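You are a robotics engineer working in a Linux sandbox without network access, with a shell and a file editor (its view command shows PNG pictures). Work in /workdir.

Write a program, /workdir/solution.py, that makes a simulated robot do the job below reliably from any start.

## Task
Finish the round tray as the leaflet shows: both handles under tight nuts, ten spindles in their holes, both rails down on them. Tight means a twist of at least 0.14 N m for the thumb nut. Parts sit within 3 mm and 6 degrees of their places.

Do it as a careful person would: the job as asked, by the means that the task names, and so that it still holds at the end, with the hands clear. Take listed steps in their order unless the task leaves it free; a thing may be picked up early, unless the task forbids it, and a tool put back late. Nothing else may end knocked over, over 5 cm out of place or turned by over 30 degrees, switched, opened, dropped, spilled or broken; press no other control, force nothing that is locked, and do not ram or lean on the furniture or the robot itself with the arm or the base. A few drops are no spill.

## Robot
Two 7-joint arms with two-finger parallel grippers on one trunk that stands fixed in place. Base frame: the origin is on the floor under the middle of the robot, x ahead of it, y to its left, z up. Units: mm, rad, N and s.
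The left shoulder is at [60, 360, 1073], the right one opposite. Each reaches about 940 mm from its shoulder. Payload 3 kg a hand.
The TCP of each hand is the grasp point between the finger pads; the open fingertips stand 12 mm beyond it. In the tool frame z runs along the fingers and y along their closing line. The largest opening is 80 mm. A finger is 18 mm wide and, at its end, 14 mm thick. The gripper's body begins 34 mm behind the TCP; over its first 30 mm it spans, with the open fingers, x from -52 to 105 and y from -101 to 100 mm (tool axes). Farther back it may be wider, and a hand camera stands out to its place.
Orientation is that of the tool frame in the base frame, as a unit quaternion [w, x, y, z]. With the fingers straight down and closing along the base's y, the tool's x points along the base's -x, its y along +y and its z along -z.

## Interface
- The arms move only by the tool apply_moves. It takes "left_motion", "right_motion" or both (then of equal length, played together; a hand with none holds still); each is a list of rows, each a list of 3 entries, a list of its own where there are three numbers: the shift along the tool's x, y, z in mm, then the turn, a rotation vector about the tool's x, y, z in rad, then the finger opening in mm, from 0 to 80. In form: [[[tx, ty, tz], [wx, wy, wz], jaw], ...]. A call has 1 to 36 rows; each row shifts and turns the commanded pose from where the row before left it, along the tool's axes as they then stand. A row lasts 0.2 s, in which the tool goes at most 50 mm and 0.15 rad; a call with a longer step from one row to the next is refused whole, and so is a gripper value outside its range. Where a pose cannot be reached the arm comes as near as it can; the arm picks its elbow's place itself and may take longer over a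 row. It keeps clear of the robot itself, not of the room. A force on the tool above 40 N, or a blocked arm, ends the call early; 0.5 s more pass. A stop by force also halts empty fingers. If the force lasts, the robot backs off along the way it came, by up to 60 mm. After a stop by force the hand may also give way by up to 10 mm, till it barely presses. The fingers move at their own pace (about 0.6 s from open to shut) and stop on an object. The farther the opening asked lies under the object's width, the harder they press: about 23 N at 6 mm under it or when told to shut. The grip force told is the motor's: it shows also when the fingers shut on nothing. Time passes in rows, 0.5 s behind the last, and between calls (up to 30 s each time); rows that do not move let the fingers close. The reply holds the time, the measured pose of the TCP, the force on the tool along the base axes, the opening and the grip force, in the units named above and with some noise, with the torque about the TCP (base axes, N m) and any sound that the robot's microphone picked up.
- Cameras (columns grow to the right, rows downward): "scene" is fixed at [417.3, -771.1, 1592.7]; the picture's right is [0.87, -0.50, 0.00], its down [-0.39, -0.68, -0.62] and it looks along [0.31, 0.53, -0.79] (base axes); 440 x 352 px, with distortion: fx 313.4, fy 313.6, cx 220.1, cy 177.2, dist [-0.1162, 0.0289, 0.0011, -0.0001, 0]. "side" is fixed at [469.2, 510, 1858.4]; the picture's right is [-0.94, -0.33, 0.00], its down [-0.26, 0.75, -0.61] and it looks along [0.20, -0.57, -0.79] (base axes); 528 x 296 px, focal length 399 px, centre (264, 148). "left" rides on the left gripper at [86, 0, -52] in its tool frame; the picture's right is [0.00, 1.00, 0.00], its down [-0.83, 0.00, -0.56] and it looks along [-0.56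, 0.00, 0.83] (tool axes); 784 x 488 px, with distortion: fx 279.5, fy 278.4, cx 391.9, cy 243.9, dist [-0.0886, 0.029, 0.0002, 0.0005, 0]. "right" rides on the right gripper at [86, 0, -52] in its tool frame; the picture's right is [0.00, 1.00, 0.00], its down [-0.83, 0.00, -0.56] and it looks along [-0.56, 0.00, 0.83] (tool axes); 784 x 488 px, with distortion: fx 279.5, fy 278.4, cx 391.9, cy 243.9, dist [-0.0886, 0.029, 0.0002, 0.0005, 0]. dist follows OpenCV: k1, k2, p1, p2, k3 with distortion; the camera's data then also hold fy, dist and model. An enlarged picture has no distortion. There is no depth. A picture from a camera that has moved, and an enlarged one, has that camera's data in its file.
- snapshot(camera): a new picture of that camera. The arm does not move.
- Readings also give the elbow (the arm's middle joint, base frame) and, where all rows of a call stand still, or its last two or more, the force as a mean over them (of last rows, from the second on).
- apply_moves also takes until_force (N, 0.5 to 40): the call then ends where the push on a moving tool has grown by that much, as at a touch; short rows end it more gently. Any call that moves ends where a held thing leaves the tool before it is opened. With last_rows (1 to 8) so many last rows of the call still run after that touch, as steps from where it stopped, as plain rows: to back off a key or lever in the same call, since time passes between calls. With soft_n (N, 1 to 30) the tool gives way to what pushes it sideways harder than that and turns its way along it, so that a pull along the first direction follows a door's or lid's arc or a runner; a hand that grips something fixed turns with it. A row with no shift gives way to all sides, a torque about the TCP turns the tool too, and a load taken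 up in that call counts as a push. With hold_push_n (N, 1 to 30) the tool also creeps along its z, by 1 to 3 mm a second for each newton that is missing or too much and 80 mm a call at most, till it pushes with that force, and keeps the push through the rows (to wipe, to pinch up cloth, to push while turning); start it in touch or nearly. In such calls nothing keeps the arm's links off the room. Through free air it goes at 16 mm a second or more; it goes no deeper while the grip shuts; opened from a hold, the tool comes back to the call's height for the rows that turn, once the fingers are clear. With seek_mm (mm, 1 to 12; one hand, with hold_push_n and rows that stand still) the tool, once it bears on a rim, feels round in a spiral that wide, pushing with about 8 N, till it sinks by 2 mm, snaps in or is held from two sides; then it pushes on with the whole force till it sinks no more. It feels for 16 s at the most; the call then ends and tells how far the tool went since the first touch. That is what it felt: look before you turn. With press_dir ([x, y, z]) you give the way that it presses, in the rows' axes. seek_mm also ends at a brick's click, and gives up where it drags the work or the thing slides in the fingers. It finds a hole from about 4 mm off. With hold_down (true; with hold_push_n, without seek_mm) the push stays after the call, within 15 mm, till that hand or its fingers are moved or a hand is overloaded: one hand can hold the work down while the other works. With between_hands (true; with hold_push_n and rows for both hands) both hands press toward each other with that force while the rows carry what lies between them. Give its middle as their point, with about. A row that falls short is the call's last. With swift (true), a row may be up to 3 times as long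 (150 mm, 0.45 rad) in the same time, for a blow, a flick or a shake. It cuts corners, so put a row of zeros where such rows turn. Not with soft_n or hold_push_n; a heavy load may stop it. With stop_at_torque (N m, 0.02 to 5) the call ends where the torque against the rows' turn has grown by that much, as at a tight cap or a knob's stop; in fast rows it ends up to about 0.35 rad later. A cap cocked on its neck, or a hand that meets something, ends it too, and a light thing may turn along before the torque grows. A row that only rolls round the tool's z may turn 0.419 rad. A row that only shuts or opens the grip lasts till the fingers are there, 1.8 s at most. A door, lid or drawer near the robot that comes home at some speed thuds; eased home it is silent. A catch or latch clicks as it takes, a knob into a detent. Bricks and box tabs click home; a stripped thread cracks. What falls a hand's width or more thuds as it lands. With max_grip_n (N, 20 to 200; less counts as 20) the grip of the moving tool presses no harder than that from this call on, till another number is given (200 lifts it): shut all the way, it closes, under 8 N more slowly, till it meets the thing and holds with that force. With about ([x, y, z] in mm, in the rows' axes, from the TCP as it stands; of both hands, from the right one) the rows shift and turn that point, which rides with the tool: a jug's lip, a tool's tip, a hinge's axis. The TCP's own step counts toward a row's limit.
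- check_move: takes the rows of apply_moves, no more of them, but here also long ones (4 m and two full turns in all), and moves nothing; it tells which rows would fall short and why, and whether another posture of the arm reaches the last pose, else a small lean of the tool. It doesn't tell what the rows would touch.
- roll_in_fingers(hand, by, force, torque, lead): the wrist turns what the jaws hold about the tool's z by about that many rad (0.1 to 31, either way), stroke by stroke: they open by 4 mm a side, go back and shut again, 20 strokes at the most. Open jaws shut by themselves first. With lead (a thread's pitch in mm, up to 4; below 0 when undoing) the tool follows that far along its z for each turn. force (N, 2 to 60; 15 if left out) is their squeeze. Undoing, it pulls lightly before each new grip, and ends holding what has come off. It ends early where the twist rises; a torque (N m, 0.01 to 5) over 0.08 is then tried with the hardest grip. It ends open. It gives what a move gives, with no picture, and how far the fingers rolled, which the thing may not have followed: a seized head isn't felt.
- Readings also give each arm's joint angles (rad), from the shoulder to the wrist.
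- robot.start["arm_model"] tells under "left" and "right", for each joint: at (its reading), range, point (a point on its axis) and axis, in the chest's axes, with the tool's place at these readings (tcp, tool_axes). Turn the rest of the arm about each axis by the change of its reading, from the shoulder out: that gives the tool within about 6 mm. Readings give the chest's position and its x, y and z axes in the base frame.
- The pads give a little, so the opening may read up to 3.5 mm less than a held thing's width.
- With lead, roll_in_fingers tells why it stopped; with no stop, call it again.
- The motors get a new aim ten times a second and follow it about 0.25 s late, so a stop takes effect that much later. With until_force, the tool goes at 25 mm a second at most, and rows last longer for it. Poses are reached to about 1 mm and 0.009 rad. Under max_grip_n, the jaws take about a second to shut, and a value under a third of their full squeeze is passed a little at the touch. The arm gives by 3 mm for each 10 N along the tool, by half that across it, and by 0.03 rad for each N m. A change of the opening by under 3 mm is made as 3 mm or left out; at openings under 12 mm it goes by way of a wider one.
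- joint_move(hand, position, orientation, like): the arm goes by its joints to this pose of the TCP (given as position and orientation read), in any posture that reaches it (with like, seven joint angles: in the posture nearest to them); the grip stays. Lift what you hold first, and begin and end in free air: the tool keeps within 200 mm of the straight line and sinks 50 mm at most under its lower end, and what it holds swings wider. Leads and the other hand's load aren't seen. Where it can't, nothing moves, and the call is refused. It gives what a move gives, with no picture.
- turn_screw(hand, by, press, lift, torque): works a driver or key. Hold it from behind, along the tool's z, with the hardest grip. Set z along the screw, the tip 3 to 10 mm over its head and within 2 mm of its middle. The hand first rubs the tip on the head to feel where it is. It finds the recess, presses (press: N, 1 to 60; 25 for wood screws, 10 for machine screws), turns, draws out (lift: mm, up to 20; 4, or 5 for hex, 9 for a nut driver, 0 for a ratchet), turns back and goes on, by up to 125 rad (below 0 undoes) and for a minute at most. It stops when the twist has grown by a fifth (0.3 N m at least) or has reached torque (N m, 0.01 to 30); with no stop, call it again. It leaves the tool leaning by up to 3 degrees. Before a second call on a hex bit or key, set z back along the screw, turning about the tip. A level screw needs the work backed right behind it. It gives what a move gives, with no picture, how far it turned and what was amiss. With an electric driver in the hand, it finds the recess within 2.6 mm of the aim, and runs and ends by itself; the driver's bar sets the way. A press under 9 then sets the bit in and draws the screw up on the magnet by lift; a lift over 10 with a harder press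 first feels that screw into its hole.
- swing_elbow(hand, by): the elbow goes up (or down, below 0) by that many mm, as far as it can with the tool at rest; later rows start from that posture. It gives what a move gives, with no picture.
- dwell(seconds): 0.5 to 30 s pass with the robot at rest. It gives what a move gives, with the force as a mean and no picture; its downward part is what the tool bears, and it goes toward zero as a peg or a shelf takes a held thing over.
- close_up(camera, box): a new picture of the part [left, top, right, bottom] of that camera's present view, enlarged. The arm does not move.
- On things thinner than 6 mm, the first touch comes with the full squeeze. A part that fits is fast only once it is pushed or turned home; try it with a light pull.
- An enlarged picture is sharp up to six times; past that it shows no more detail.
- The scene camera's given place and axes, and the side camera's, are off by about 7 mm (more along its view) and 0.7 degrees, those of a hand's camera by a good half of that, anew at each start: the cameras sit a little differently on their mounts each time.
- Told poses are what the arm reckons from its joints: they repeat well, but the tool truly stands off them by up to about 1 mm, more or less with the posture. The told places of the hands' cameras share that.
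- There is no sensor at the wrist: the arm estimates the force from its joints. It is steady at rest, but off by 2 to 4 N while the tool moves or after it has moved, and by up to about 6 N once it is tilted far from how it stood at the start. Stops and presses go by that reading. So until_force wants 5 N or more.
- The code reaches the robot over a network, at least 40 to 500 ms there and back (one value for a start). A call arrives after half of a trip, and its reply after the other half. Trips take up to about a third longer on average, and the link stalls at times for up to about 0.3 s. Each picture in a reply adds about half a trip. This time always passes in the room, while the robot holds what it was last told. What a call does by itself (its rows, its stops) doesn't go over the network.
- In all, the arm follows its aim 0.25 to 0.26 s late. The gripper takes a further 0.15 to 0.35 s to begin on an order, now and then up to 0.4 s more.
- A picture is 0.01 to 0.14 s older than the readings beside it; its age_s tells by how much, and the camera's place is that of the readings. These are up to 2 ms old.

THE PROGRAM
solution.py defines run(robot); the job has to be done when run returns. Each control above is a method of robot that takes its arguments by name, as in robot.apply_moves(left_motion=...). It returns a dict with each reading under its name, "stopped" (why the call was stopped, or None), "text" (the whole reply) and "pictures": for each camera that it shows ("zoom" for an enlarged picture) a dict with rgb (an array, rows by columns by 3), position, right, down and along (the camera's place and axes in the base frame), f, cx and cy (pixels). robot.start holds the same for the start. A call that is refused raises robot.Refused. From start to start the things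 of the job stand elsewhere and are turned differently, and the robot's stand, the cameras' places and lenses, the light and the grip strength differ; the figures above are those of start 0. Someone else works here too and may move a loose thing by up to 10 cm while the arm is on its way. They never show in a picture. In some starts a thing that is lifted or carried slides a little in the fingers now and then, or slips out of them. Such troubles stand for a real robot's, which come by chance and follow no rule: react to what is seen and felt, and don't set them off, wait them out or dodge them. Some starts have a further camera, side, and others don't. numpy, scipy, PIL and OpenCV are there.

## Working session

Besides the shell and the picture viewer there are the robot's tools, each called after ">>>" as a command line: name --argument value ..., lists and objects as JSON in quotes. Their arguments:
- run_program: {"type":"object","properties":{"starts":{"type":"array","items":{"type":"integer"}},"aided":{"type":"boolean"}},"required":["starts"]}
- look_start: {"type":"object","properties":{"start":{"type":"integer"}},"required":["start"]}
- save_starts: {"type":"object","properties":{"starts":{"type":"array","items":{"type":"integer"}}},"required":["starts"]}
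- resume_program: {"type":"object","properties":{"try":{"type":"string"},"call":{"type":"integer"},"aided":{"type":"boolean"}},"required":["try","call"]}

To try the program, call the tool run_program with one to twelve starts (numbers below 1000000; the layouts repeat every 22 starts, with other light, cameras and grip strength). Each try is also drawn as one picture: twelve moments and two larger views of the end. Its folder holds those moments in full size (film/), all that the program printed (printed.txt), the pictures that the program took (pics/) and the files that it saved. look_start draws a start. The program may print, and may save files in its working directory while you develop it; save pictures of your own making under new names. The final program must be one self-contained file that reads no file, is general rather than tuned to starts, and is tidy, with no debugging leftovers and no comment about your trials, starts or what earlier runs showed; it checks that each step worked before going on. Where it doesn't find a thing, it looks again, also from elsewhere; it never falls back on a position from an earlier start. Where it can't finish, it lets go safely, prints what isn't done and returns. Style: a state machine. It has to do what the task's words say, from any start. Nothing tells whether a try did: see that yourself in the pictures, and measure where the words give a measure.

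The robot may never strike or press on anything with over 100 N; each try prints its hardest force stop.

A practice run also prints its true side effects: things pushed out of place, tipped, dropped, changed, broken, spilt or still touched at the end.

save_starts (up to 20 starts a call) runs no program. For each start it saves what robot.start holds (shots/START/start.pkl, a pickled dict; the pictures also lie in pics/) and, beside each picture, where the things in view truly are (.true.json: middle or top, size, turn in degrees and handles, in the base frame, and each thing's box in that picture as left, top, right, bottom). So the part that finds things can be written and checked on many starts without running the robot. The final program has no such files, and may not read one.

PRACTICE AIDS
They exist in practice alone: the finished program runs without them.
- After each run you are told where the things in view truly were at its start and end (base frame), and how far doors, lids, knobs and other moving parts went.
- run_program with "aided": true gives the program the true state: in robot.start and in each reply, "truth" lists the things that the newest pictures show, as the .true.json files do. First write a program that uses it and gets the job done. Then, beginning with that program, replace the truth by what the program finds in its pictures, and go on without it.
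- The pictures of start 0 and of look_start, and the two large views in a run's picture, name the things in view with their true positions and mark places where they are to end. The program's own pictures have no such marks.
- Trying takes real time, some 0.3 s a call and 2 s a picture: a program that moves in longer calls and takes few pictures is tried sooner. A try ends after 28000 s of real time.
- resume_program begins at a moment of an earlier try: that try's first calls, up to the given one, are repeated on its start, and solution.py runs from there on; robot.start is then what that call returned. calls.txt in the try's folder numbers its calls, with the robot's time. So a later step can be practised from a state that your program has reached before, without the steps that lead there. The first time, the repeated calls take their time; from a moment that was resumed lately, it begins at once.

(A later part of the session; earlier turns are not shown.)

```bash
cd /workdir; cat dev/src/5_job.py
```

```text
# ---------------------------------------------------------------- the job

class State(Enum):
    PARK_LEFT = auto()
    FIND_TRAY = auto()
    CALIBRATE = auto()
    CHOOSE = auto()
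    SEARCH = auto()
    SLIDE_TRAY = auto()
    PICK = auto()
    SLIDE_HOLDER = auto()
    LIFT = auto()
    SET_DOWN = auto()
    PLACE = auto()
    CHECK = auto()
    RUN_DOWN = auto()
    TIGHTEN = auto()
    INSPECT = auto()
    LEAVE = auto()


LOOKOUTS = [(620, -300), (560, 0), (560, -600), (420, -300)]
STATIONS = [(-70, 280), (-20, -300), (0, 0), (0, 150), (0, -150), (-60, -500), (-140, 400)]
SPOTS = [(0, 0, 0), (50, 0, 0), (0, 50, 0), (0, -50, 0), (-50, 0, 0), (-100, 0, 0)]
DETOURS = [(-110, -65, 0), (0, -65, 0)]
MOST_TRIES, MOST_STEPS = 10, 600
RAIL_GAP, STROKE = 0.9, 0.72
FALL = PITCH * STROKE / np.pi


class Job:
    """Each state is a method that does one step, checks it, and returns the next state."""

    def __init__(self, robot):
        self.robot, self.arm = robot, Arm(robot, 'right')
        self.mount = np.zeros(6)
        self.tray = self.home = None
        self.seats, self.loose = leaflet(), []
        self.holder = self.board = np.zeros((0, 3))
        self.seat = self.part = self.plan = self.hold = None
        self.leads, self.misses, self.searches = [], [], 0
        self.tray_slid, self.holder_slid = np.zeros(3), np.zeros(3)
        self.shift = self.anchor = None
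        self.slides = self.detour = self.inspections = 0

    def run(self):
        state, steps = State.PARK_LEFT, 0
        try:
            while state is not State.LEAVE and steps < MOST_STEPS:
                state, steps = getattr(self, state.name.lower())(), steps + 1
        except self.robot.Refused as refusal:
            print(f'The robot refused a call: {refusal}')
        self.leave()

    # ---- what is known

    @property
    def table(self):
        return self.tray[2, 3] - TRAY_HEIGHT

    def seated(self, but=None):
        return [Part(seat.kind, self.tray @ seat.place) for seat in self.seats if seat.filled and seat is not but]

    def loose_of(self, kind):
        return [part for part in self.loose if part.kind is kind]

    def racked(self):
        """The spindles that stand in their holder."""
        return [part for part in self.loose_of(SPINDLE)
                if abs(part.pose[2, 2]) > 0.99 and abs(part.at[2] - self.table - HOLDER - 17) < 4]

    def on_tray(self, part):
        return norm((part.pose - self.tray)[:2, 3]) < TRAY_RADIUS and part.at[2] > self.tray[2, 3] - 8

    def missing(self, kind):
        return sum(seat.kind is kind and not seat.filled for seat in self.seats) - len(self.loose_of(kind))

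    def tray_shape(self, rims, kinds):
        """The tray with all that is seated on it, of which only the given kinds count as its outline."""
        return Shape([(carry(seat.place, cloud), tone if seat.kind in kinds else None)
                      for seat in self.seats if seat.filled for cloud, tone in seat.kind.shape.solids], rims)

    def others(self, where):
        """The solids of the parts round the one at this pose."""
        return [cloud for part in self.loose + self.seated() if 8 < norm(part.at - where[:3, 3]) < 260
                for cloud in part.kind.shape.clouds(part.pose)]

    def hiders(self, where):
        """What may hide a part at this pose."""
        board = carry(self.tray, np.vstack([ring(TRAY_RADIUS, z, 64) for z in (0, -12)]))
        return self.others(where) + ([board] if norm((where - self.tray)[:2, 3]) > TRAY_RADIUS else [])

    def obstacles(self, but):
        """Points on the tops of the tray and the boards, and on all parts but one."""
        clouds = [carry(self.tray, ring(radius, 0, int(radius * 1.2))) for radius in np.arange(5, TRAY_RADIUS + 1, 5)]
        clouds += [self.holder, self.board]
        for part in self.loose + self.seated():
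            clouds += part.kind.held.clouds(part.pose) if norm(part.at - but.at) > 8 else []
        points = np.vstack(clouds)
        return points[np.unique((points / 2.5).round(), axis=0, return_index=True)[1]]

    # ---- looking

    def look(self):
        return View(self.robot.snapshot(camera='right')['pictures']['right'], self.mount, self.arm.width)

    def look_closer(self, view, point, half):
        """An enlarged picture of so many mm round a point, from where the view was taken."""
        size = np.array(view.rgb.shape[1::-1])
        reach = np.clip(half * view.focal[0] / view.depth(point), 42, size[1] / 2 - 1) * size / size[1]
        middle = np.clip(view.project(point), reach, size - reach)
        box = [int(edge) for edge in (*(middle - reach), *(middle + reach))]
        return View(self.robot.close_up(camera='right', box=box)['pictures']['zoom'], self.mount, self.arm.width)

    def look_round(self, point, half=None):
        """Four views from over a point, or from as near to it as the arm reaches; enlarged, if half is given."""
        way = point[:2] - SHOULDER[:2]
        spot = [*(SHOULDER[:2] + way * np.clip(norm(way), 480, 770) / norm(way)), self.tray[2, 3] + 190]
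        yaws = bearing(spot) + np.pi / 2 * np.arange(-1, 3)
        views = []
        for yaw in yaws if yaw_and_lean(self.arm.aim)[0] < yaws.mean() else yaws[::-1]:
            self.travel(tool_at(spot, yaw), jaw=80 if self.hold is None else None)
            view = self.look()
            views.append(view if half is None else self.look_closer(view, point, half))
        return views

    def in_hand(self, view):
        return [] if self.hold is None else self.part.kind.held.clouds(view.tool @ self.hold)

    def seek_tray(self, views, middle, levels):
        """The tray's pose, roughly, from its pale rim and the dark of its holes and of what is seated on it."""
        cuts = Cuts(views, white, middle, 420, 4)
        rims = np.array([np.mean([ramp(cuts.mean_at([inner]) - cuts.mean_at([outer]), 0.02, 0.1)
                                  for inner, outer in zip(ring(155, z, 60), ring(165, z, 60))], axis=0)
                         for z in levels])
        level, *spot = np.unravel_index(rims.argmax(), rims.shape)
        if rims.max() < 0.55:
            return None
        marks = [(*hole, 0) for hole in HOLES] + [cloud.mean(0) for cloud, _ in self.tray_shape([], ()).solids]
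        turns = [flat(*cuts.grid[tuple(spot)], levels[level], yaw) for yaw in every(1, 180) - np.pi / 2]
        places = np.array([carry(frame, marks) for frame in turns])
        spots = [cv2.GaussianBlur(dark(view.rgb).astype(np.float32), (0, 0), 4) for view in views]
        return turns[sum(sample(image, view.project(places)).sum(1) for image, view in zip(spots, views)).argmax()]

    def follow_tray(self, views, reach=3.0):
        """Fits the tray where it was last seen. Tells whether it is still there."""
        hiders = self.in_hand(views[0]) + [cloud for part in self.loose for cloud in part.kind.shape.clouds(part.pose)]
        guess = flat(*self.tray[:2, 3], self.home[2, 3], heading(self.tray))
        found, whole = fit(views, self.tray_shape(TRAY_HOLES + TRAY_EDGE, [SPINDLE]), guess,
                           (reach, reach, 1.2, 0, 0, reach / 150), reach, hiders)
        _, marks = fit(views, self.tray_shape(TRAY_HOLES, [SPINDLE]), found, np.zeros(6), 1.0, hiders)
        there = whole > 0.7 and marks > 0.55
        if there:
            self.tray = found
        return there

    def best_turn(self, views, tray):
        """The holes of a row are evenly spaced, so that a fit may be out by some holes. This sets it right."""
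        shape = self.tray_shape(TRAY_HOLES, [SPINDLE])
        return max((tray @ flat(0, 0, 0, angle) for angle in sorted(ROW, key=abs)),
                   key=lambda where: fit(views, shape, where, np.zeros(6), 1.0)[1])

    def follow_hole(self, view):
        """Sets the tray's place by the hole that is to be filled, since the spindles round it may lean."""
        hole = self.tray @ flat(*self.seat.place[:2, 3], 0)
        found, share = fit([view], ONE_HOLE, hole, (1.5, 1.5, 0, 0, 0, 0), 2.0, self.in_hand(view) + self.others(hole))
        if share > 0.8:
            self.tray = flat(*(found - hole)[:3, 3]) @ self.tray

    def refind_tray(self):
        last = self.tray
        for aside in ((0, 0, 0), (-90, 0, 0), (0, 120, 0), (0, -120, 0)):
            views = self.look_round(last[:3, 3] + aside)
            for self.tray in (self.seek_tray(views, last[:3, 3], [last[2, 3]]), last):
                if self.tray is not None and self.follow_tray(views, 7.0):
                    self.tray = self.best_turn(views, self.tray)
                    if self.follow_tray(views):
                        return True
        return False

    def refit(self, views, kind, guess, spread=(3, 3, 0.7, 0, 0, 0.05), doubt=1.0):
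        """The best fit of a part near a guess, after its share."""
        hiders, best = self.hiders(guess), (0.0, guess)
        for reach in (4.0, 2.0, 7.0):
            found, share = fit(views, kind.shape, guess, spread, reach, hiders)
            best = (share, found) if share > best[0] else best
            if not kind.sure - doubt < best[0] < kind.sure + 0.12:
                break
        return best

    def follow_part(self, views, part, doubt=0.2):
        """Fits a part where it was last seen. Tells whether it is still there."""
        share, found = self.refit(views, part.kind, part.pose)
        if share > part.kind.sure - doubt:
            part.pose = found
        return share > part.kind.sure - doubt

    def follow_hold(self, views, shape):
        """Fits the held part, which may have slid or pivoted between the fingers."""
        tool, kind = views[0].tool, self.part.kind
        guess, hiders = tool @ self.hold, self.others(tool @ self.hold)
        about = flat(*tool[:3, 3], yaw_and_lean(tool)[0])
        roll, pitch = kind.wobble
        starts = [(0, 0, tilt, (1, 0.6, 0.3, roll, pitch, 0.008), 2.5) for tilt in (0, 0.13, -0.13, 0.26, -0.26)]
        starts += [(ahead, drop, 0, (3, 1, 3, 2 * roll, 0.12, 0.04), 4.0)
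                   for ahead in (0, 5, -5) for drop in (0, 3, 6, 10, 14, 18, -5)]
        best, share = guess, 0.0
        for ahead, drop, tilt, spread, reach in starts:
            start = about @ nudge([ahead, 0, -drop, 0, tilt, 0]) @ inv(about) @ guess
            found, other = fit(views, shape, start, spread, reach, hiders, about)
            if other > share + 0.05:
                best, share = found, other
            if share > kind.sure + 0.14:
                break
        if share > kind.sure - 0.15:
            self.hold = inv(tool) @ best
        return share > kind.sure - 0.15

    def look_at_hold(self):
        views = [self.look()]
        if self.part.kind in (NUT, SPINDLE):
            views.append(self.look_closer(views[0], carry(views[0].tool, (0, 0, 12)), 30))
        return views

    def sits(self, views, seat):
        """Whether the views show a part in the seat."""
        goal = self.tray @ seat.place
        share, found = self.refit(views, seat.kind, goal, (1, 1, 2, 0.04, 0.04, 0.01))
        miss = offset(goal, found)
        return bool(share > seat.kind.sure - 0.15 and norm(miss[:3]) < 2.4 and norm(miss[3:5]) < 0.09)

    def review(self, views):
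        """Notes which spindles and rails are in their seats. A rail over an empty seat has to come off again."""
        for row in (self.seats[6:12], self.seats[12:]):
            for seat in row[:-1]:
                seat.filled = seat.done = self.sits(views, seat)
            row[-1].filled = row[-1].done = all(seat.filled for seat in row) and self.sits(views, row[-1])

    def is_new(self, kind, where, apart):
        return all(norm(part.at - where[:3, 3]) > apart for part in self.loose + self.seated() if part.kind is kind)

    def find(self, views, kind, middle):
        """Looks for missing parts of a kind that stand as they were laid out, but not where the tool has missed."""
        cuts = Cuts(views, kind.tint, middle, 300, 2.5)
        rest, turns, levels = kind.rest
        matches = [match for level in levels
                   for match in cuts.matches(kind.stencils(rest, turns, [self.table + level]), 0.48, kind.apart)]
        for guess, _ in sorted(matches, key=lambda match: -match[1])[:40]:
            missed = any(norm((miss - guess)[:2, 3]) < kind.apart for miss in self.misses)
            buried = norm((guess - self.tray)[:2, 3]) < TRAY_RADIUS and kind.bottom(guess) < self.tray[2, 3] - 15
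            if self.missing(kind) > 0 and self.is_new(kind, guess, kind.apart) and not (missed or buried):
                share, found = self.refit(views, kind, guess, doubt=0.2)
                if share > kind.sure and self.is_new(kind, found, kind.apart / 2):
                    self.loose.append(Part(kind, found))

    def fit_fallen(self, views, kind, guess):
        """The best fit of a part that may lie any way near a guess, after its share."""
        middle, hiders, fits = kind.middle(guess), self.hiders(guess), []
        if kind is NUT:
            rests = [flat(0, 0, 0, yaw) @ rest for rest, turns, _ in kind.tumbles for yaw in turns]
            starts, sway = [flat(*middle - kind.middle(rest)) @ rest for rest in rests], 0.0
        else:
            starts, sway = [swung(guess, way, middle) for way in [(0, 0, 0), *ring(0.35, 0, 4)]], 0.3
        for start in starts:
            rough, _ = fit(views, kind.shape, start, (5, 5, 6, sway, sway, 0.15), 7.0, hiders, flat(*middle))
            found, share = fit(views, kind.shape, rough, (3, 3, 3, sway / 3, sway / 3, 0.1), 3.0, hiders, flat(*middle))
            # Only its height tells whether a nut stands on its foot or on its head.
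            afloat = abs(kind.bottom(found) - self.table - np.array(LEVELS)).min() if kind is NUT else 0
            fits.append((share - 0.025 * min(afloat, 3.5) - 0.001 * len(fits), share, found))
        _, share, found = max(fits, key=lambda result: result[0])
        if kind in (NUT, SPINDLE):
            found = flat(*found[:3, 3], np.arctan2(found[1, 2], found[0, 2])) @ tipped(0, tilt(found), 0)
        return share, found

    def find_fallen(self, views, kind, middle):
        """Looks for missing parts of a kind that lie anyhow, and looks closely at the likeliest places."""
        known = [cloud for part in self.loose + self.seated() for cloud in part.kind.shape.clouds(part.pose)]
        cuts = Cuts(views, kind.tint, middle, 300, 2.5, known)
        matches = [match for rest, turns, levels in kind.tumbles for match in islice(
            cuts.matches(kind.stencils(rest, turns, self.table + np.array(levels)), 0.25, kind.apart), 12)]
        guesses = [guess for guess, _ in sorted(matches, key=lambda match: -match[1]) if self.is_new(kind, guess, 12)]
        fits = [self.fit_fallen(views, kind, guess) for guess in guesses[:10]]
        fits = [(share, found) for share, found in fits
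                if share > kind.sure - 0.2 and cuts.shows(carry(found, kind.within)) > 0.45]
        examined = []
< truncated lines 286-489 >
...        if part.kind is not kind and self.on_tray(part) and len(self.board):
                yield part, self.planner(part).staging(self.board.mean(0) + np.array(SPOTS[:5]) * 1.3)
        parts = [part for part in self.loose_of(kind) if part not in racked]
        blocking = [part for part in parts if norm((part.pose - self.tray @ seat.place)[:2, 3]) < 20]
        parts.sort(key=lambda part: (abs(part.pose[2, 2]) > 0.99, norm((part.at - SHOULDER)[:2])))
        for part in blocking or parts:
            planner = self.planner(part)
            yield part, planner.seating(kind.grips, self.tray, [seat])
            if kind is SPINDLE:
                for row in (self.seats[6:12], self.seats[12:]):
                    yield part, planner.seating(kind.rescues, self.tray, [hole for hole in row[:-1] if not hole.filled])
            yield part, planner.staging(carry(self.tray, SPOTS[::-1] if kind in (HANDLE, NUT) else SPOTS))
        for part, self.shift in self.from_holder(racked) if racked and not blocking else ():
            yield part, self.planner(part).seating(kind.grips, self.tray, [seat])

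    def from_holder(self, racked):
        """The spindles of the holder, best first, each with the way that the holder is to be drawn by it.

        The holder is drawn within reach by the first of its spindles and pushed back by the last, both near its
        middle."""
        if self.anchor is None:
            self.anchor = np.mean([part.at for part in racked], axis=0) - (35, 0, 0)
        racked.sort(key=lambda part: norm(part.at - self.anchor))
        shift = self.holder_shift(racked)
        farthest = sorted(racked[1:], key=lambda part: -norm((part.at - SHOULDER)[:2]))
        drawing = [] if shift is None else [(part, shift) for part in racked]
        return drawing + [(part, None) for part in farthest + racked[:1]]

    def holder_shift(self, racked):
        spare = min(SHOULDER[0] + np.sqrt(max(845 ** 2 - (part.at[1] - SHOULDER[1]) ** 2, 0)) - part.at[0]
                    for part in racked)
        if len(racked) == 1 and self.holder_slid[0] < -20:
            return np.array([min(-self.holder_slid[0], spare), -self.holder_slid[1], 0]) if spare > 5 else None
        way = min(12 - spare, self.anchor[0] - SHOULDER[0] - 560)
        return np.array([-way, 0, 0]) if spare < -8 and way > 12 else None

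    def tray_shift(self):
        """The far seats are out of reach till the tray is drawn nearer; afterwards it goes back."""
        if self.slides >= 14 or not all(seat.done for seat in self.seats[:4]):
            return None
        if self.detour:
            way = DETOURS[self.detour - 1] - self.tray_slid
            return way if norm(way) > 20 else None
        if all(seat.done for seat in self.seats if seat.place[0, 3] > 0):
            return -self.tray_slid if norm(self.tray_slid) > 20 else None
        excess = max(norm((carry(self.tray, (*hole, 0)) - SHOULDER)[:2]) for hole in HOLES) - 780
        return np.array([-excess - 16, 0, 0]) if excess > 0 else None

    def slide_tray(self):
        """Draws the tray by the handle whose pull turns it the straighter."""
        self.slides += 1
        handles = [part for part in self.seated() if part.kind is HANDLE]
        turning = np.sign(self.shift[0]) * (heading(self.tray) - heading(self.home) + 0.01)
        handles.sort(key=lambda part: -turning * part.at[1])
        before = self.tray[:3, 3]
        held = any(self.adopt(handle, self.planner(handle).holding()) for handle in handles) and self.take_hold()
        if held:
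            self.tray = flat(*self.draw(1)) @ self.tray
            self.let_go()
            self.arm.move(raised(self.arm.aim, 30), step=8)
        if not self.refind_tray():
            return State.LEAVE
        if held:
            self.tray_slid += (self.tray[:3, 3] - before) * (1, 1, 0)
        self.leads += [part.at for part in self.loose if norm((part.at - before)[:2]) < TRAY_RADIUS + 20][:1]
        return State.CHOOSE

    def pick(self):
        if self.seat.kind is NUT:
            self.seat.place[2, 3], self.seat.bias = NUT_SET_ON, None
        if not self.take_hold():
            return self.lose(self.part.at)
        return State.LIFT if self.shift is None else State.SLIDE_HOLDER

    def slide_holder(self):
        """Draws the holder by the spindle in hand, which is then lifted out of it."""
        way = self.draw(3.5)
        self.holder, self.holder_slid, self.anchor = self.holder + way, self.holder_slid + way, self.anchor + way
        for part in self.racked():
            part.pose = flat(*way) @ part.pose
        if len(self.racked()) > 1:
            self.leads.append(self.anchor + (35, 0, 0))
        return State.LIFT

    def lift(self):
        """Lifts the part, after drawing it out from under the tray's rim if it lies there."""
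        self.loose.remove(self.part)
        points = np.vstack(self.part.kind.held.clouds(self.part.pose)) - self.tray[:3, 3]
        covered = TRAY_RADIUS + 8 - norm(points[points[:, 2] < -15, :2], axis=1).min(initial=np.inf)
        if covered > 0:
            outward = points.mean(0) * (1, 1, 0)
            self.arm.move(flat(*covered * outward / norm(outward) + 2 * UP) @ self.arm.aim, step=3, until_force=10)
        if not (self.arm.move(raised(self.arm.aim, 15), step=3) and self.holding()):
            return self.lose(self.part.at)
        return State.SET_DOWN if self.plan.seat is None else State.PLACE

    def set_down(self):
        """Sets the held part down on a free spot, from where it is taken anew."""
        goal, cleared = self.plan.goal @ inv(self.hold), self.on_tray(self.part)
        if not (self.travel(goal) and self.holding()):
            return self.lose(self.arm.tool[:3, 3])
        if self.lower(raised(goal, 5)):
            self.arm.move(raised(goal, -3), step=0.5, until_force=5)
        self.let_go()
        self.arm.move(backed(self.arm.aim, 25), step=5)
        self.leads += [self.plan.goal[:3, 3]] + ([self.tray[:3, 3]] if cleared and self.part.kind is RAIL else [])
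        self.detour = self.searches = 0
        return State.CHOOSE

    def seat_pose(self, height=0.0):
        """Where the tool is when the held part stands so high over its seat."""
        return raised(self.tray @ self.seat.place @ self.plan.goal @ inv(self.hold), height)

    def place(self):
        """Brings the held part over its seat, sets it in and lets go."""
        for attempt in range(4):
            if not (self.travel(self.seat_pose()) and self.holding()):
                break
            views = self.look_at_hold()
            self.follow_hold(views, self.part.kind.held)
            if not self.follow_tray(views[:1], 4.0):
                if not self.refind_tray():
                    return State.LEAVE
            elif self.insert(confirmed=attempt > 0):
                self.let_go()
                return State.CHECK
            if not self.holding():
                break
        return State.LEAVE if self.holding() else self.lose(self.arm.tool[:3, 3])

    def insert(self, confirmed):
        """Aims anew and lowers the part, a little aside if it has caught before. Tells whether it is down.

        It must be felt to bear on its seat, as a spindle that falls the last millimetre may bounce out. Only a rail is
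        let go just over its seat: pressed, it can make the spindles spring away."""
        arm, kind = self.arm, self.seat.kind
        for aside in ((0, 0), (0, 0), (1.2, 0), (-1.2, 0), (0, 1), (0, -1)):
            if not (self.lower(self.seat_pose(kind.entry + 12), rest=3) and self.holding()):
                return False
            views = self.look_at_hold()
            # From low down little may show of the tray; then a second look from above has to do.
            if not (self.follow_hold(views, kind.held) and (self.follow_tray(views[:1], 2.0) or confirmed)):
                return False
            if kind is SPINDLE:
                self.follow_hole(views[0])
            beside = flat(*carry(flat(0, 0, 0, yaw_and_lean(arm.aim)[0]), (*aside, 0)))
            free = (self.lower(beside @ self.seat_pose(kind.entry + 3), step=4)
                    and arm.move(beside @ self.seat_pose(2), step=1.2, until_force=5 if kind is RAIL else 7))
            if free and kind is RAIL:
                arm.move(beside @ self.seat_pose(RAIL_GAP), step=0.6, rest=1, until_force=5)
            elif free:
                arm.move(raised(arm.aim, -7), step=0.4, until_force=5)
            touching = bool(arm.stopped) or kind is RAIL
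            if not (self.holding() and self.follow_hold(self.look_at_hold(), kind.shape)):
                return False
            left = (arm.tool - self.seat_pose())[2, 3]
            if left < 2.2 and touching:
                return True
            arm.move(raised(arm.tool, kind.entry + 3 - left), step=2)
            if kind is NUT and abs(left - kind.entry) < 3:
                # How high it has caught tells better than its size how far it is from the camera.
                sight = self.hold[:3, 3] - CAMERA[:3, 3]
                self.hold = flat(*sight * (left - kind.entry) / sight[2]) @ self.hold
        return False

    def check(self):
        seat = self.seat
        self.arm.move(raised(self.arm.aim, 20), step=5)
        self.arm.move(raised(self.arm.aim, 25), step=15, rest=3)
        seat.filled = True
        views = [self.look()]
        if not (self.follow_tray(views) and self.sits(views, seat)):
            seat.filled = self.refind_tray() and self.sits(self.look_round(self.tray[:3, 3]), seat)
        if not seat.filled:
            return self.lose(self.tray[:3, 3])
        if seat in self.seats[12:] and not self.seats[11].done:
            # A spindle that could only be raised in a hole of the later row goes on from there.
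            seat.filled = False
            self.loose.append(Part(SPINDLE, self.tray @ seat.place))
        seat.done, seat.tries, self.searches, self.detour = seat.filled and seat.kind is not NUT, 0, 0, 0
        return State.CHOOSE

    def over_nut(self, height, roll):
        return tool_at(carry(self.tray, (*self.seat.place[:2, 3], height)), heading(self.tray) + roll)

    def measure_nut(self):
        """Looks at the nut from over it, and notes how high it stands. Tells whether it was seen."""
        seat, arm = self.seat, self.arm
        over = self.over_nut(62, STROKE)
        if norm((arm.tool - over)[:2, 3]) > 10:
            self.travel(over, jaw=NUT_JAW)
        elif arm.tool[2, 3] < over[2, 3] - 20:
            arm.move(raised(arm.aim, 22), step=8)
        if not arm.move(over, step=10, jaw=NUT_JAW, rest=3, until_force=10):
            return False
        views = [self.look()]
        if not self.follow_tray(views):
            return False
        views.append(self.look_closer(views[0], carry(self.tray @ seat.place, (0, 0, 10)), 25))
        share, found = self.refit(views, NUT, self.tray @ seat.place, (0.3, 0.3, 4, 0, 0, 0))
        if share < NUT.sure - 0.13:
            return False
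        height = found[2, 3] - self.tray[2, 3]
        seat.bias = height - NUT_SET_ON if seat.bias is None else seat.bias
        seat.place[2, 3] = height - seat.bias
        return True

    def straddle_nut(self):
        """Sets the open fingers round the nut, at the start of a stroke. Tells whether the tray is as expected."""
        goal = self.over_nut(max(self.seat.place[2, 3] + 17, 21), STROKE)
        return self.arm.move(goal, step=5, jaw=27, rest=2, until_force=10) and self.follow_tray([self.look()])

    def run_down(self):
        """Spins the nut till it is nearly home, in strokes short enough to miss the handle's bow."""
        seat = self.seat
        seat.tries += 1
        if not self.measure_nut():
            if not self.refind_tray():
                return State.LEAVE
            seat.filled = self.sits(self.look_round(self.tray[:3, 3]), seat)
            return State.CHOOSE
        strokes = int((seat.place[2, 3] - NUT_DOWN - 0.45) / FALL)
        if strokes < 3:
            return State.TIGHTEN
        roll = np.array([0, 0, 0, 0, 0, STROKE / 2])
        stroke, jaws = [0 * roll, *[roll] * 4, 0 * roll, *[-roll] * 4], [0] * 5 + [27] * 5
        for count in map(len, np.array_split(range(strokes), -(-strokes // 3))):
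            if not (self.straddle_nut() and self.arm.play(stroke * count, jaws * count)):
                break
            seat.place[2, 3] -= count * FALL
        return State.CHOOSE

    def tighten(self):
        """Turns the nut home till its twist is felt, and then on with a firm grip."""
        seat, arm = self.seat, self.arm
        for _ in range(7):
            if not self.straddle_nut():
                return State.CHOOSE
            arm.read(self.robot.roll_in_fingers(hand='right', by=2 * STROKE, lead=PITCH, torque=NUT_TWIST))
            arm.jaw, seat.place[2, 3] = NUT_JAW, max(seat.place[2, 3] - FALL, NUT_DOWN)
            if 'torque' in (arm.stopped or ''):
                break
        wrung = self.wring() and self.wring()
        seat.done = wrung and self.measure_nut() and bool(seat.place[2, 3] < NUT_DOWN + 0.8)
        return State.CHOOSE

    def wring(self):
        """Turns the nut in short steps till the fingers slide over it or the tray begins to turn along."""
        arm = self.arm
        held = self.straddle_nut() and arm.set_jaw(0, max_grip_n=30) and abs(arm.width - NUT_WIDTH) < 2
        before = heading(self.tray)
        for _ in range(4 if held else 0):
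            if not (arm.play([np.array([0, 0, 0, 0, 0, 0.22])], [0]) and self.follow_tray([self.look()], 4.0)
                    and abs(heading(self.tray) - before) < 0.04):
                break
        arm.set_jaw(NUT_JAW, max_grip_n=200)
        return bool(held)

    def inspect(self):
        """Looks at the finished tray from all sides, and takes up again whatever is not in its seat."""
        self.inspections += 1
        views = self.look_round(self.tray[:3, 3])
        if not self.follow_tray(views) and self.refind_tray():
            views = self.look_round(self.tray[:3, 3])
        self.review(views)
        if all(seat.done for seat in self.seats) or self.inspections > 2:
            for seat in self.seats[:6]:
                seat.done = self.sits(views, seat)
            return State.LEAVE
        self.leads.append(self.tray[:3, 3])
        return State.CHOOSE

    def leave(self):
        """Sets down what is still held, takes the hand clear and tells what is left to do."""
        if self.hold is not None:
            self.travel(self.part.pose @ inv(self.hold))
            self.arm.move(self.part.pose @ inv(self.hold), step=3, until_force=7)
            self.let_go()
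        if self.tray is not None:
            self.travel(tool_at(SHOULDER + (440, 0, -50), 0))
        undone = [seat.name for seat in self.seats if not seat.done]
        print('Not done: ' + ', '.join(undone) + '.' if undone else 'The tray is finished.')


def run(robot):
    Job(robot).run()
```

```bash
cd /workdir; sed -n 284,492p dev/src/5_job.py
```

```text
                if share > kind.sure - 0.2 and cuts.shows(carry(found, kind.within)) > 0.45]
        examined = []
        for _, guess in sorted(fits, key=lambda result: -result[0]):
            point = kind.middle(guess)
            if self.missing(kind) > 0 and len(examined) < 4 and all(norm(point - at) > kind.apart for at in examined):
                examined.append(point)
                reach = norm(np.vstack(kind.held.clouds(guess)) - point, axis=1).max() + 12
                share, found = self.fit_fallen(self.look_round(point, reach), kind, guess)
                if share > kind.sure - (0.2 if kind in (NUT, SPINDLE) else 0.05) and self.is_new(kind, found, 12):
                    self.loose.append(Part(kind, found))

    def find_cocked(self, views, seat):
        """Looks for a part that hangs askew on its seat."""
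        kind, goal = seat.kind, self.tray @ seat.place
        corners = np.vstack(kind.shape.clouds(goal))
        foot = flat(*goal[:2, 3], corners[:, 2].min())
        tilt = min(10 / norm(corners[:, :2] - goal[:2, 3], axis=1).max(), 0.3)
        tilts = [(0, 0, 0), *ring(tilt, 0, 8)]
        guesses = [foot @ pose(turn(way), (0, 0, kind.entry * lift)) @ inv(foot) @ goal
                   for way in tilts for lift in (0.2, 0.7)]
        fits = [fit(views, kind.shape, guess, (2, 2, 3, tilt / 2, tilt / 2, 0.02), 4.0, self.hiders(goal))
                for guess in guesses]
        found, share = max(fits, key=lambda result: result[1])
        if share > kind.sure:
            self.loose.append(Part(kind, found))

    # ---- moving

    def cruising(self, tool, top):
        """The pose, raised till the hand and what it holds pass over the height top."""
        held = [] if self.hold is None else self.part.kind.held.clouds(tool @ self.hold)
        bottom = min([lowest(tool, self.arm.jaw)] + [cloud[:, 2].min() for cloud in held])
        return raised(tool, max(top + 18 - bottom, 0))

    def travel(self, goal, jaw=None):
        """Goes up, and then over the goal. A part is carried no higher than its way needs."""
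        top = self.tray[2, 3] + 76
        if self.hold is not None:
            way = np.linspace(self.arm.aim[:2, 3], goal[:2, 3], 20)
            points = self.obstacles(self.part)
            top = points[norm(points[:, None, :2] - way, axis=2).min(1) < 135, 2].max(initial=top - 76 + STUD_HEIGHT)
        over = self.cruising(self.arm.aim, top)
        if over[2, 3] > self.arm.aim[2, 3] + 3 and not self.arm.move(over, step=18):
            return False
        path = [self.cruising(tool, top) for tool in between(over, self.cruising(goal, top), 30)]
        return self.arm.move(*path, jaw=jaw, rest=3)

    def lower(self, goal, step=5.0, rest=2):
        return self.arm.move(goal, step=step, rest=rest, until_force=10)

    def holding(self):
        return abs(self.arm.width - self.plan.grip.width) < 3.0

    def take_hold(self):
        """Looks twice on the way down to the chosen part, and shuts the fingers on it. Tells whether they hold it."""
        part, grip, arm = self.part, self.plan.grip, self.arm
        if (self.travel(part.pose @ grip.tool, jaw=grip.jaw) and self.follow_part([self.look()], part)
                and self.lower(backed(part.pose @ grip.tool, 30)) and self.follow_part([self.look()], part)
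                and self.lower(backed(part.pose @ grip.tool, 20), rest=0)
                and self.lower(part.pose @ grip.tool, step=4)):
            arm.set_jaw(0)
            if self.holding():
                self.hold = nudge(offset(arm.tool, part.pose @ grip.tool) * (1, 0, 1, 0, 1, 0)) @ inv(grip.tool)
                return True
            arm.set_jaw(grip.jaw)
        self.misses.append(part.pose @ grip.tool)
        return False

    def let_go(self):
        self.arm.move(self.arm.tool, rest=1)
        self.arm.set_jaw(min(max(self.plan.grip.jaw, self.arm.width + 8), 80))
        self.hold = None

    def lose(self, where):
        """Gives up the chosen part and has it looked for again."""
        if self.hold is not None:
            self.let_go()
        self.loose = [part for part in self.loose if part is not self.part]
        self.leads.append(where)
        return State.SEARCH

    def draw(self, slack):
        """Draws what is held along the table, and backs off to take the load off it. Returns the way gone."""
        start = self.arm.tool[:3, 3]
        self.arm.move(flat(*self.shift) @ self.arm.aim, step=3, rest=2, until_force=22)
        self.arm.move(flat(*-slack * self.shift / norm(self.shift)) @ self.arm.tool, rest=1)
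        return (self.arm.tool[:3, 3] - start) * (1, 1, 0)

    def planner(self, part):
        push = 0.0 if self.shift is None else max(self.shift[0], 0)
        return Planner(part, self.obstacles(part), self.table, self.misses, push)

    def adopt(self, part, plan):
        """Makes a plan the current one, if it can be carried out."""
        if plan.grip is not None:
            self.part, self.plan, part.pose, self.seat = part, plan, plan.start, plan.seat or self.seat
        return plan.grip is not None

    # ---- the states

    def park_left(self):
        left = Arm(self.robot, 'left')
        left.move(pose(left.tool[:3, :3], SHOULDER * (1, -1, 1) + (340, 60, -20)))
        return State.FIND_TRAY

    def find_tray(self):
        height = SHOULDER[2] - 20
        for x, y in LOOKOUTS:
            views = []
            for aside in (-130, 130):
                self.arm.move(tool_at((x, y + aside, height), 0), rest=2)
                views.append(self.look())
            self.tray = self.seek_tray(views, (x + 130, y), height - np.arange(150, 420, 8))
            if self.tray is not None:
                return State.CALIBRATE
        return State.LEAVE

    def calibrate(self):
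        """Finds how the camera sits on the hand, from upright and leaning views of the tray."""
        views = self.look_round(self.tray[:3, 3])
        for spot, lean in (((-40, -40, 140), (0, -0.35)), ((-20, 0, 140), (0.4, 0)), ((-40, 40, 140), (0, 0.35))):
            self.arm.move(tool_at(self.tray[:3, 3] + spot, np.pi, lean), rest=3)
            views.append(self.look())
        rough = self.seek_tray(views[:4], self.tray[:3, 3], self.tray[2, 3] + np.arange(-24, 25, 4))
        found, share = self.tray if rough is None else rough, 0.0
        for reach in (12, 6, 2):
            found, share = fit(views, Shape(rims=TRAY_HOLES + TRAY_EDGE), found, (6, 6, 6, 0, 0, 0.04), reach,
                               play=(4, 4, 4, 0.01, 0.01, 0.01))
            found = self.best_turn(views, found)
        if share < 0.8:
            self.searches += 1
            return State.FIND_TRAY if self.searches < MOST_TRIES else State.LEAVE
        self.mount, self.tray, self.home, self.searches = views[0].mount, found, found, 0
        self.leads = [self.home[:3, 3] + (*station, 0) for station in STATIONS[:2]]
        return State.SEARCH

    def search(self):
        """Looks round each lead, and finds the parts there anew."""
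        while self.leads:
            views = self.look_round(self.leads.pop(0))
            middle = views[0].tool[:3, 3]
            aside = norm((middle - self.tray[:3, 3])[:2])
            if aside < 400 and not self.follow_tray(views) and not self.refind_tray():
                return State.LEAVE
            self.loose = [part for part in self.loose
                          if norm((part.at - middle)[:2]) > 240 or self.follow_part(views, part, 0.05)]
            if aside < 60 and self.seat is not None:
                self.review(views)
            for seat in self.seats if aside < 200 and self.seat is not None else ():
                if seat.kind is RAIL and not seat.filled and self.missing(RAIL) > 0:
                    self.find_cocked(views, seat)
            for kind in KINDS:
                if self.missing(kind) > 0 and (kind is not NUT or self.seat is None):
                    self.find(views, kind, middle)
            for kind in KINDS[::-1] if self.seat is not None else ():
                if self.missing(kind) > 0:
                    self.find_fallen(views, kind, middle)
        self.note_boards()
        return State.CHOOSE

    def note_boards(self):
        """The outlines of the spindles' holder and of the other board follow from the parts laid out on them."""
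        spindles, nuts = ([part.at for part in parts] for parts in (self.racked(), self.loose_of(NUT)))
        if len(spindles) > 7 and not len(self.holder):
            self.holder = np.vstack([board_under(spindles, (25, 30), self.table + HOLDER),
                                     board_under(spindles + nuts, (30, 35), self.table + BOARD)])
        others = self.loose_of(RAIL) + self.loose_of(HANDLE)
        if len(others) > 2 and not len(self.board):
            points = np.vstack([cloud for part in others for cloud in part.kind.shape.clouds(part.pose)])
            self.board = board_under(points, (30, 13), self.table + BOARD)

    def choose(self):
        """Decides on the next step."""
        seat = self.seat = next((seat for seat in self.seats if not seat.done), None) or self.seat
        if self.leads:
            return State.SEARCH
        self.shift = self.tray_shift()
        if self.shift is not None:
            return State.SLIDE_TRAY
        if seat.done:
            return State.INSPECT
        if seat.tries >= MOST_TRIES:
            return State.LEAVE
        if seat.filled:
            return State.RUN_DOWN
        if any(self.adopt(part, plan) for part, plan in self.plans(seat)):
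            seat.tries += 1
            return State.PICK
        if self.searches >= len(STATIONS):
            if self.detour == len(DETOURS) or not all(seat.done for seat in self.seats[:4]):
                return State.LEAVE
            # What is missing or cannot be taken may lie under the tray.
            self.detour, self.searches = self.detour + 1, 0
            return State.CHOOSE
        self.leads.append(self.home[:3, 3] + (*STATIONS[self.searches], 0))
        self.searches += 1
        return State.SEARCH

    def plans(self, seat):
        """Parts and plans that lead toward filling a seat, best first.

        What else lies on the tray is cleared away. A part that blocks the seat comes next, then one that has fallen.
        If that cannot be seated as it lies, it is set down on the tray, from where it can."""
        kind, racked = seat.kind, self.racked() if seat.kind is SPINDLE else []
        for part in self.loose:
            if part.kind is not kind and self.on_tray(part) and len(self.board):
                yield part, self.planner(part).staging(self.board.mean(0) + np.array(SPOTS[:5]) * 1.3)
        parts = [part for part in self.loose_of(kind) if part not in racked]
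        blocking = [part for part in parts if norm((part.pose - self.tray @ seat.place)[:2, 3]) < 20]
```

```bash
cd /workdir; cat dev/src/4_arm.py; sed -n 1,130p dev/src/3_parts.py
```

```text
# ---------------------------------------------------------------- the arm

class Arm:
    """One arm. It keeps track of the commanded pose and turns goals into rows."""

    def __init__(self, robot, side):
        self.robot, self.side, self.jaw = robot, side, 80.0
        self.read(robot.start)

    def read(self, reply, aim=None):
        w, x, y, z = reply[self.side + '_orientation']
        self.tool = pose(Rotation.from_quat([x, y, z, w]).as_matrix(), reply[self.side + '_position'])
        self.width = reply[self.side + '_width']
        self.stopped = reply['stopped']
        self.astray = aim is not None and (bool(self.stopped) or norm(offset(aim, self.tool)[:3]) > 4)
        self.aim = self.tool if aim is None or self.astray else aim @ nudge(0.4 * offset(aim, self.tool))

    def play(self, steps, jaws, **guard):
        """Plays steps (shift and turn) with their openings, one a row. Tells whether the arm got to the end."""
        for first in range(0, len(steps), 36):
            rows, aim = [], self.aim
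            for step, jaw in zip(steps[first:first + 36], jaws[first:]):
                rows.append([step[:3].tolist(), step[3:].tolist(), float(jaw)])
                aim = aim @ nudge(step)
            self.jaw = rows[-1][2]
            self.read(self.robot.apply_moves(**{self.side + '_motion': rows}, **guard), aim)
            if self.astray:
                return False
        return True

    def move(self, *goals, step=30.0, jaw=None, rest=0, **guard):
        """Goes to the goals one after the other, along straight lines, and then rests for so many rows."""
        steps, aim = [], self.aim
        for goal in goals:
            for waypoint in between(aim, goal, step):
                exact = offset(aim, waypoint)
                steps.append(np.concatenate([exact[:3].round(1), exact[3:].round(3)]))
                aim = aim @ nudge(steps[-1])
        steps += [np.zeros(6)] * rest
        return self.play(steps, [self.jaw if jaw is None else jaw] * len(steps), **guard)

    def set_jaw(self, jaw, **guard):
        return self.move(jaw=jaw, rest=2, **guard)


# ---------------------------------------------------------------- choosing how to hold

FINGERTIPS, FINGERS = 13.0, slice(6)


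@cache
def hand_boxes(jaw):
    """The hand in the tool's axes, as the low and the high corners of boxes."""
    half = jaw / 2
    finger = [((-9.5, half, -11), (9.5, half + 14.5, FINGERTIPS)), ((-11, half + 5, -18), (11, half + 22, -11)),
              ((-12, half + 5, -34), (12, half + 26, -18))]
    other = [((x0, -y1, z0), (x1, -y0, z1)) for (x0, y0, z0), (x1, y1, z1) in finger]
    body, back = ((-20, -105, -112), (20, 105, -34)), ((-52, -18, -100), (-20, 18, -45))
    camera, wrist = ((20, -15, -100), (105, 15, -49)), ((-48, -90, -260), (48, 90, -105))
    return np.array([*finger, *other, body, back, camera, wrist], float)


def lowest(tool, jaw, boxes=slice(None)):
    """The height of the hand's lowest point."""
    return tool[2, 3] + (hand_boxes(jaw)[boxes] * tool[2, :3]).min(1).sum(1).min()


def stretch(tool):
    """How far the arm is stretched, from the shoulder to the wrist."""
    way = tool[:3, 3] - 207 * tool[:3, 2] - SHOULDER
    along = way @ tool[:3, 2]
    return np.hypot(along, norm(way - along * tool[:3, 2]) - 88)


def strain(tool):
    """How awkward a pose is for the arm: endless where it is out of reach."""
    length = stretch(tool)
    if length > 706 or tool[2, 2] > -np.cos(1.0):
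        return np.inf
    yaw, lean = yaw_and_lean(tool)
    roll = yaw - bearing(tool[:3, 3])
    if not -1.9 < roll < 3.55:
        return np.inf
    return 4 * norm(lean) + 3 * min(tool[2, 0], 0) ** 2 + 0.05 * abs(roll - 1.5) + 0.06 * max(length - 694, 0)


def crowding(tool, jaw, obstacles, target):
    """How close the hand comes to the obstacles on its way down, and how much they hide the target."""
    boxes = hand_boxes(jaw)
    points = carry(inv(tool), np.vstack([obstacles[obstacles[:, 2] > tool[2, 3] - 70 + rise] - rise * UP
                                         for rise in (0, 15, 30, 50)]))[:, None]
    gap = norm(np.maximum(np.maximum(boxes[:, 0] - points, points - boxes[:, 1]), 0), axis=2).min(initial=50)
    if gap < 1.5:
        return np.inf
    sight = carry(raised(tool, 20), CAMERA[:3, 3]) - target
    along = (obstacles - target) @ sight / norm(sight)
    beside = norm(np.cross(obstacles - target, sight / norm(sight)), axis=1)[along > 12].min(initial=50)
    return 0.025 * max(11 - gap, 0) ** 2 + 0.1 * max(12 - beside, 0)


@dataclass(eq=False)
class Plan:
    cost: float = np.inf
    grip: Grip = None
    start: np.ndarray = None    # the part's pose, as the grip counts it
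    seat: Seat = None           # the seat that it goes to, if any
    goal: np.ndarray = None     # its turn in that seat, or else the pose in which it is set down


class Planner:
    """Chooses how to take a part and where to bring it. It shuns the poses in which the tool has missed."""

    def __init__(self, part, obstacles, table, misses, push):
        self.part, self.kind, self.floor = part, part.kind, part.kind.bottom(part.pose)
        self.obstacles, self.table, self.misses, self.push = obstacles, table, misses, push

    def round_about(self, point, floor):
        """The obstacles near a point, without the floor right under it."""
        distances = norm(self.obstacles - point, axis=1)
        return self.obstacles[(distances < 220) & ((self.obstacles[:, 2] > floor + 3) | (distances > 55))]

    def best(self, poses, grip, near, floor, push=0.0, bound=np.inf):
        """The cost and the index of that pose of the part which suits a grip best."""
        options = [(strain(flat(push, 0, 0) @ tool), index, tool)
                   for index, tool in enumerate(where @ grip.tool for where in poses)
                   if lowest(tool, grip.jaw, FINGERS) > floor + 1.5 and lowest(tool, grip.jaw) > self.table + 1.5]
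        best = bound, None
        for cost, index, tool in sorted(options):
            if cost < best[0]:
                cost += crowding(tool, grip.jaw, near, carry(tool, (0, 0, 10)))
                cost += 4 * sum(norm((tool - miss)[:3] * (1, 1, 1, 0.03)) < 0.7 for miss in self.misses)
                best = (cost, index) if cost < best[0] else best
        return best

    def taking(self, grip):
        starts = [self.part.pose @ alike for alike in self.kind.alike]
        cost, index = self.best(starts, grip, self.round_about(self.part.at, self.floor), self.floor, self.push)
        return Plan() if index is None else Plan(cost + grip.dislike, grip, starts[index])

    def holding(self):
        """The best plan that only takes hold."""
        return min(map(self.taking, self.kind.grips), key=lambda plan: plan.cost)

    def seating(self, grips, tray, seats):
        """The best plan that ends in one of the seats."""
        best = Plan()
        for grip in grips:
            lean = np.pi - tilt(grip.tool)
            plan = self.taking(grip) if lean < 1 and 4 * lean + grip.dislike < best.cost else Plan()
            for seat in seats if plan.cost < best.cost else ():
                goals = [tray @ seat.place @ alike for alike in self.kind.alike]
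                near = self.round_about(goals[0][:3, 3], -np.inf)
                cost, index = self.best(goals, grip, near, self.table, bound=best.cost - plan.cost)
                if index is not None:
                    best = Plan(plan.cost + cost, grip, plan.start, seat, self.kind.alike[index])
        return best

    def staging(self, spots):
        """The best plan that sets the part down on one of the spots, the earlier the better, upright if it can."""
        best = Plan()
        plans = sorted(map(self.taking, self.kind.grips + self.kind.rescues), key=lambda plan: plan.cost)
        for rank, spot in enumerate(spots):
            near = self.round_about(spot, spot[2])
            standing = near[near[:, 2] > spot[2] + 3, :2]
            for plan in plans:
                for dislike, stance in self.stances(plan.grip) if plan.cost < best.cost else ():
                    spare = best.cost - plan.cost - dislike - rank
                    goals = [flat(*spot, yaw) @ stance for yaw in every(30) if spare > 0]
                    goals = [goal for goal in goals if self.suits(goal, standing)]
                    cost, index = self.best(goals, plan.grip, near, spot[2], bound=spare)
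                    if index is not None:
                        best = Plan(plan.cost + dislike + rank + cost, plan.grip, plan.start, None, goals[index])
        return best

    def stances(self, grip):
        """The poses, over the origin, in which the part can be let go, each after how much that is disliked."""
        for lean, (angle, slack) in product(np.arange(-12, 13) * 0.08, self.kind.stances):
            where = tool_at((0, 0, 0), 0, (lean, 0)) @ inv(grip.tool)
            if abs(tilt(where) - angle) < slack:
                foot = np.array([*self.kind.middle(where)[:2], self.kind.bottom(where)])
                yield 10 * angle + 6 * abs(tilt(where) - angle), flat(*-foot) @ where

    def suits(self, goal, standing):
        """Whether the part has room in this pose. If it lies, its top must face the robot, or it can't be raised."""
        return ((abs(goal[2, 2]) > 0.7 or goal[0, 2] < -0.9)
                and norm(standing[:, None] - carry(goal, self.kind.within)[:, :2], axis=2).min(initial=50) > 24)
# ---------------------------------------------------------------- the kit

DARK, PALE = (-0.33, -0.34, -0.33), (0.33, 0.34, 0.33)
TEAL, BRASS, PIN = (-1.0, 0.4, 0.0), (0.35, 0.0, -1.0), (0.6, 0.0, -1.0)

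# The tray's own frame lies in the middle of its top, with x toward the far row of holes.
TRAY_RADIUS, TRAY_HEIGHT, HOLE_RING, STUD_HEIGHT = 160.0, 39.5, 143.0, 16.0
ROW = np.radians([-40, -20, 0, 20, 40])
HOLES = [(side * HOLE_RING * np.cos(angle), side * HOLE_RING * np.sin(angle)) for side in (1, -1) for angle in ROW]
TRAY_HOLES = [(ring(4.25, 0, 24, hole), DARK) for hole in HOLES]
ONE_HOLE = Shape(rims=[(ring(4.25, 0, 24), DARK)])
TRAY_EDGE = [(ring(TRAY_RADIUS, 0, 200), PALE)]


def turned(profile, tone):
    return [(np.vstack([ring(*lower), ring(*upper)]), tone) for lower, upper in zip(profile, profile[1:])]


def spindle_shape(lower_pin):
    """About its middle, along z."""
    half = [(8, 0), (7.7, 4.6), (5.0, 10.2), (8, 12), (8, 17)]
    pin = [(4, 17), (4, 26.4), (2.85, 28)]
    solids = turned(half, TEAL) + turned([(r, -z) for r, z in half], TEAL) + turned(pin, None)
    return Shape(solids + (turned([(r, -z) for r, z in pin], PIN) if lower_pin else []))


def handle_shape():
    """From the middle between its feet, along x."""
    solids = [(np.vstack([ring(10.9, z, 32, (side * x, 0)) for z in (0, 2.5) for x in (36, 59)]), DARK)
              for side in (1, -1)]
    path = [(34, 2.5, 0)] + [(15 + 19 * np.cos(a), 14.3 + 19 * np.sin(a), a) for a in np.linspace(0, np.pi / 2, 5)]
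    path += [(-x, z, np.pi - a) for x, z, a in path[::-1]]
    hoops = [carry(pose(turn([0, -a, 0]), (x, 0, z)), ring(5, 0, 16)) for x, z, a in path]
    solids += [(np.vstack(pair), DARK) for pair in zip(hoops, hoops[1:])]
    return Shape(solids, [(ring(3.75, 2.5, 24, (side * 58, 0)), PALE) for side in (1, -1)])


def rail_shape():
    """From under its middle hole, with x out of the bend."""
    def at(angle, radius=HOLE_RING):
        return radius * np.cos(angle) - HOLE_RING, radius * np.sin(angle)

    angles = np.radians(np.linspace(-42, 42, 17))
    cuts = [np.array([(*at(a, HOLE_RING + w), z) for w in (-9.9, 9.9) for z in (0.7, 13.3)]) for a in angles]
    solids = [(np.vstack(pair), DARK) for pair in zip(cuts, cuts[1:])]
    solids += [(np.vstack([ring(9.9, z, 32, at(a)) for z in (0.7, 13.3)]), DARK) for a in angles[[0, -1]]]
    return Shape(solids, [(ring(4.7, 13.5, 24, at(a)), DARK) for a in ROW])


def nut_shape():
    """From its underside, along z."""
    return Shape(turned([(7.3, 0), (7, 2), (7, 4.5), (10.2, 7.5), (10.2, 17.3), (7, 20), (1, 21)], BRASS))


def ramp(value, low, high):
    return np.clip((value - low) / (high - low), 0, 1)


def ratio(rgb, upper, lower):
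    return np.log((rgb[..., upper] + 8) / (rgb[..., lower] + 8))


def white(rgb):
    return rgb[..., 2] / 255


def dark(rgb):
    green = cv2.GaussianBlur(rgb[..., 1], (0, 0), 1) + 1
    return ramp(green / cv2.morphologyEx(green, cv2.MORPH_CLOSE, np.ones((61, 61))), 0.8, 0.45)


def teal(rgb):
    return ramp(ratio(rgb, 1, 0), 0.0, 0.25) * ramp(ratio(rgb, 2, 1), -0.4, -0.25)


def brass(rgb):
    yellow = cv2.GaussianBlur(np.minimum(ratio(rgb, 0, 2), ratio(rgb, 1, 2)), (0, 0), 1)
    yellower = ramp(cv2.morphologyEx(yellow, cv2.MORPH_TOPHAT, np.ones((61, 61))), 0.2, 0.5)
    return cv2.morphologyEx(yellower, cv2.MORPH_CLOSE, np.ones((9, 9)))


def every(degrees, span=360):
    return np.radians(np.arange(0, span, degrees))


@dataclass(eq=False)
class Grip:
    tool: np.ndarray        # in the part's axes
    width: float            # the opening that is read when it holds
    jaw: float              # the opening with which the part is approached and let go
    dislike: float


def pinches(middle, pitches, width, jaw, dislike=0.0, pad=(0, 0)):
    """Grips that pitch about the closing line of a tool's pose, and hold with that point (x, z) of the pads."""
    return [Grip(middle @ nudge([0, 0, 0, 0, pitch, 0]) @ flat(-pad[0], 0, -pad[1]), width, jaw, dislike)
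            for pitch in pitches]


@dataclass(eq=False)
class Kind:
    name: str
    shape: Shape            # as it shows where it rests
    held: Shape             # as it shows in the air
    tint: object            # tells for each pixel how like the part's colour it is
    sure: float             # the share of its outline that must be borne out
    rest: tuple             # how it is laid out: a pose, the turns that differ, and the levels over the table
    tumbles: list           # the same for the ways in which it may lie after a fall
    apart: float            # the least distance between two of them
    alike: list             # the turns that leave it the same
    grips: list             # those for taking it as it is laid out
    rescues: list           # those for taking it after a fall
    stances: list           # the tilts at which it may be set down, each with a slack
    entry: float            # how far over its seat it first meets it
    wobble: tuple           # how far it is apt to lean in the fingers, along and about their closing line

    def __post_init__(self):
        self.clouds = [cloud for cloud, tone in self.shape.solids if tone is not None]
        self.within = np.array([cloud.mean(0) for cloud in self.clouds])

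    def middle(self, where):
        points = np.vstack(self.held.clouds(where))
        return (points.min(0) + points.max(0)) / 2

    def bottom(self, where):
        return np.vstack(self.held.clouds(where))[:, 2].min()

    def stencils(self, rest, turns, levels):
        """For each turn and level: its pose, the middles of its solids, and points close round its footprint."""
        footprint = np.full((300, 300), 255, np.uint8)
```

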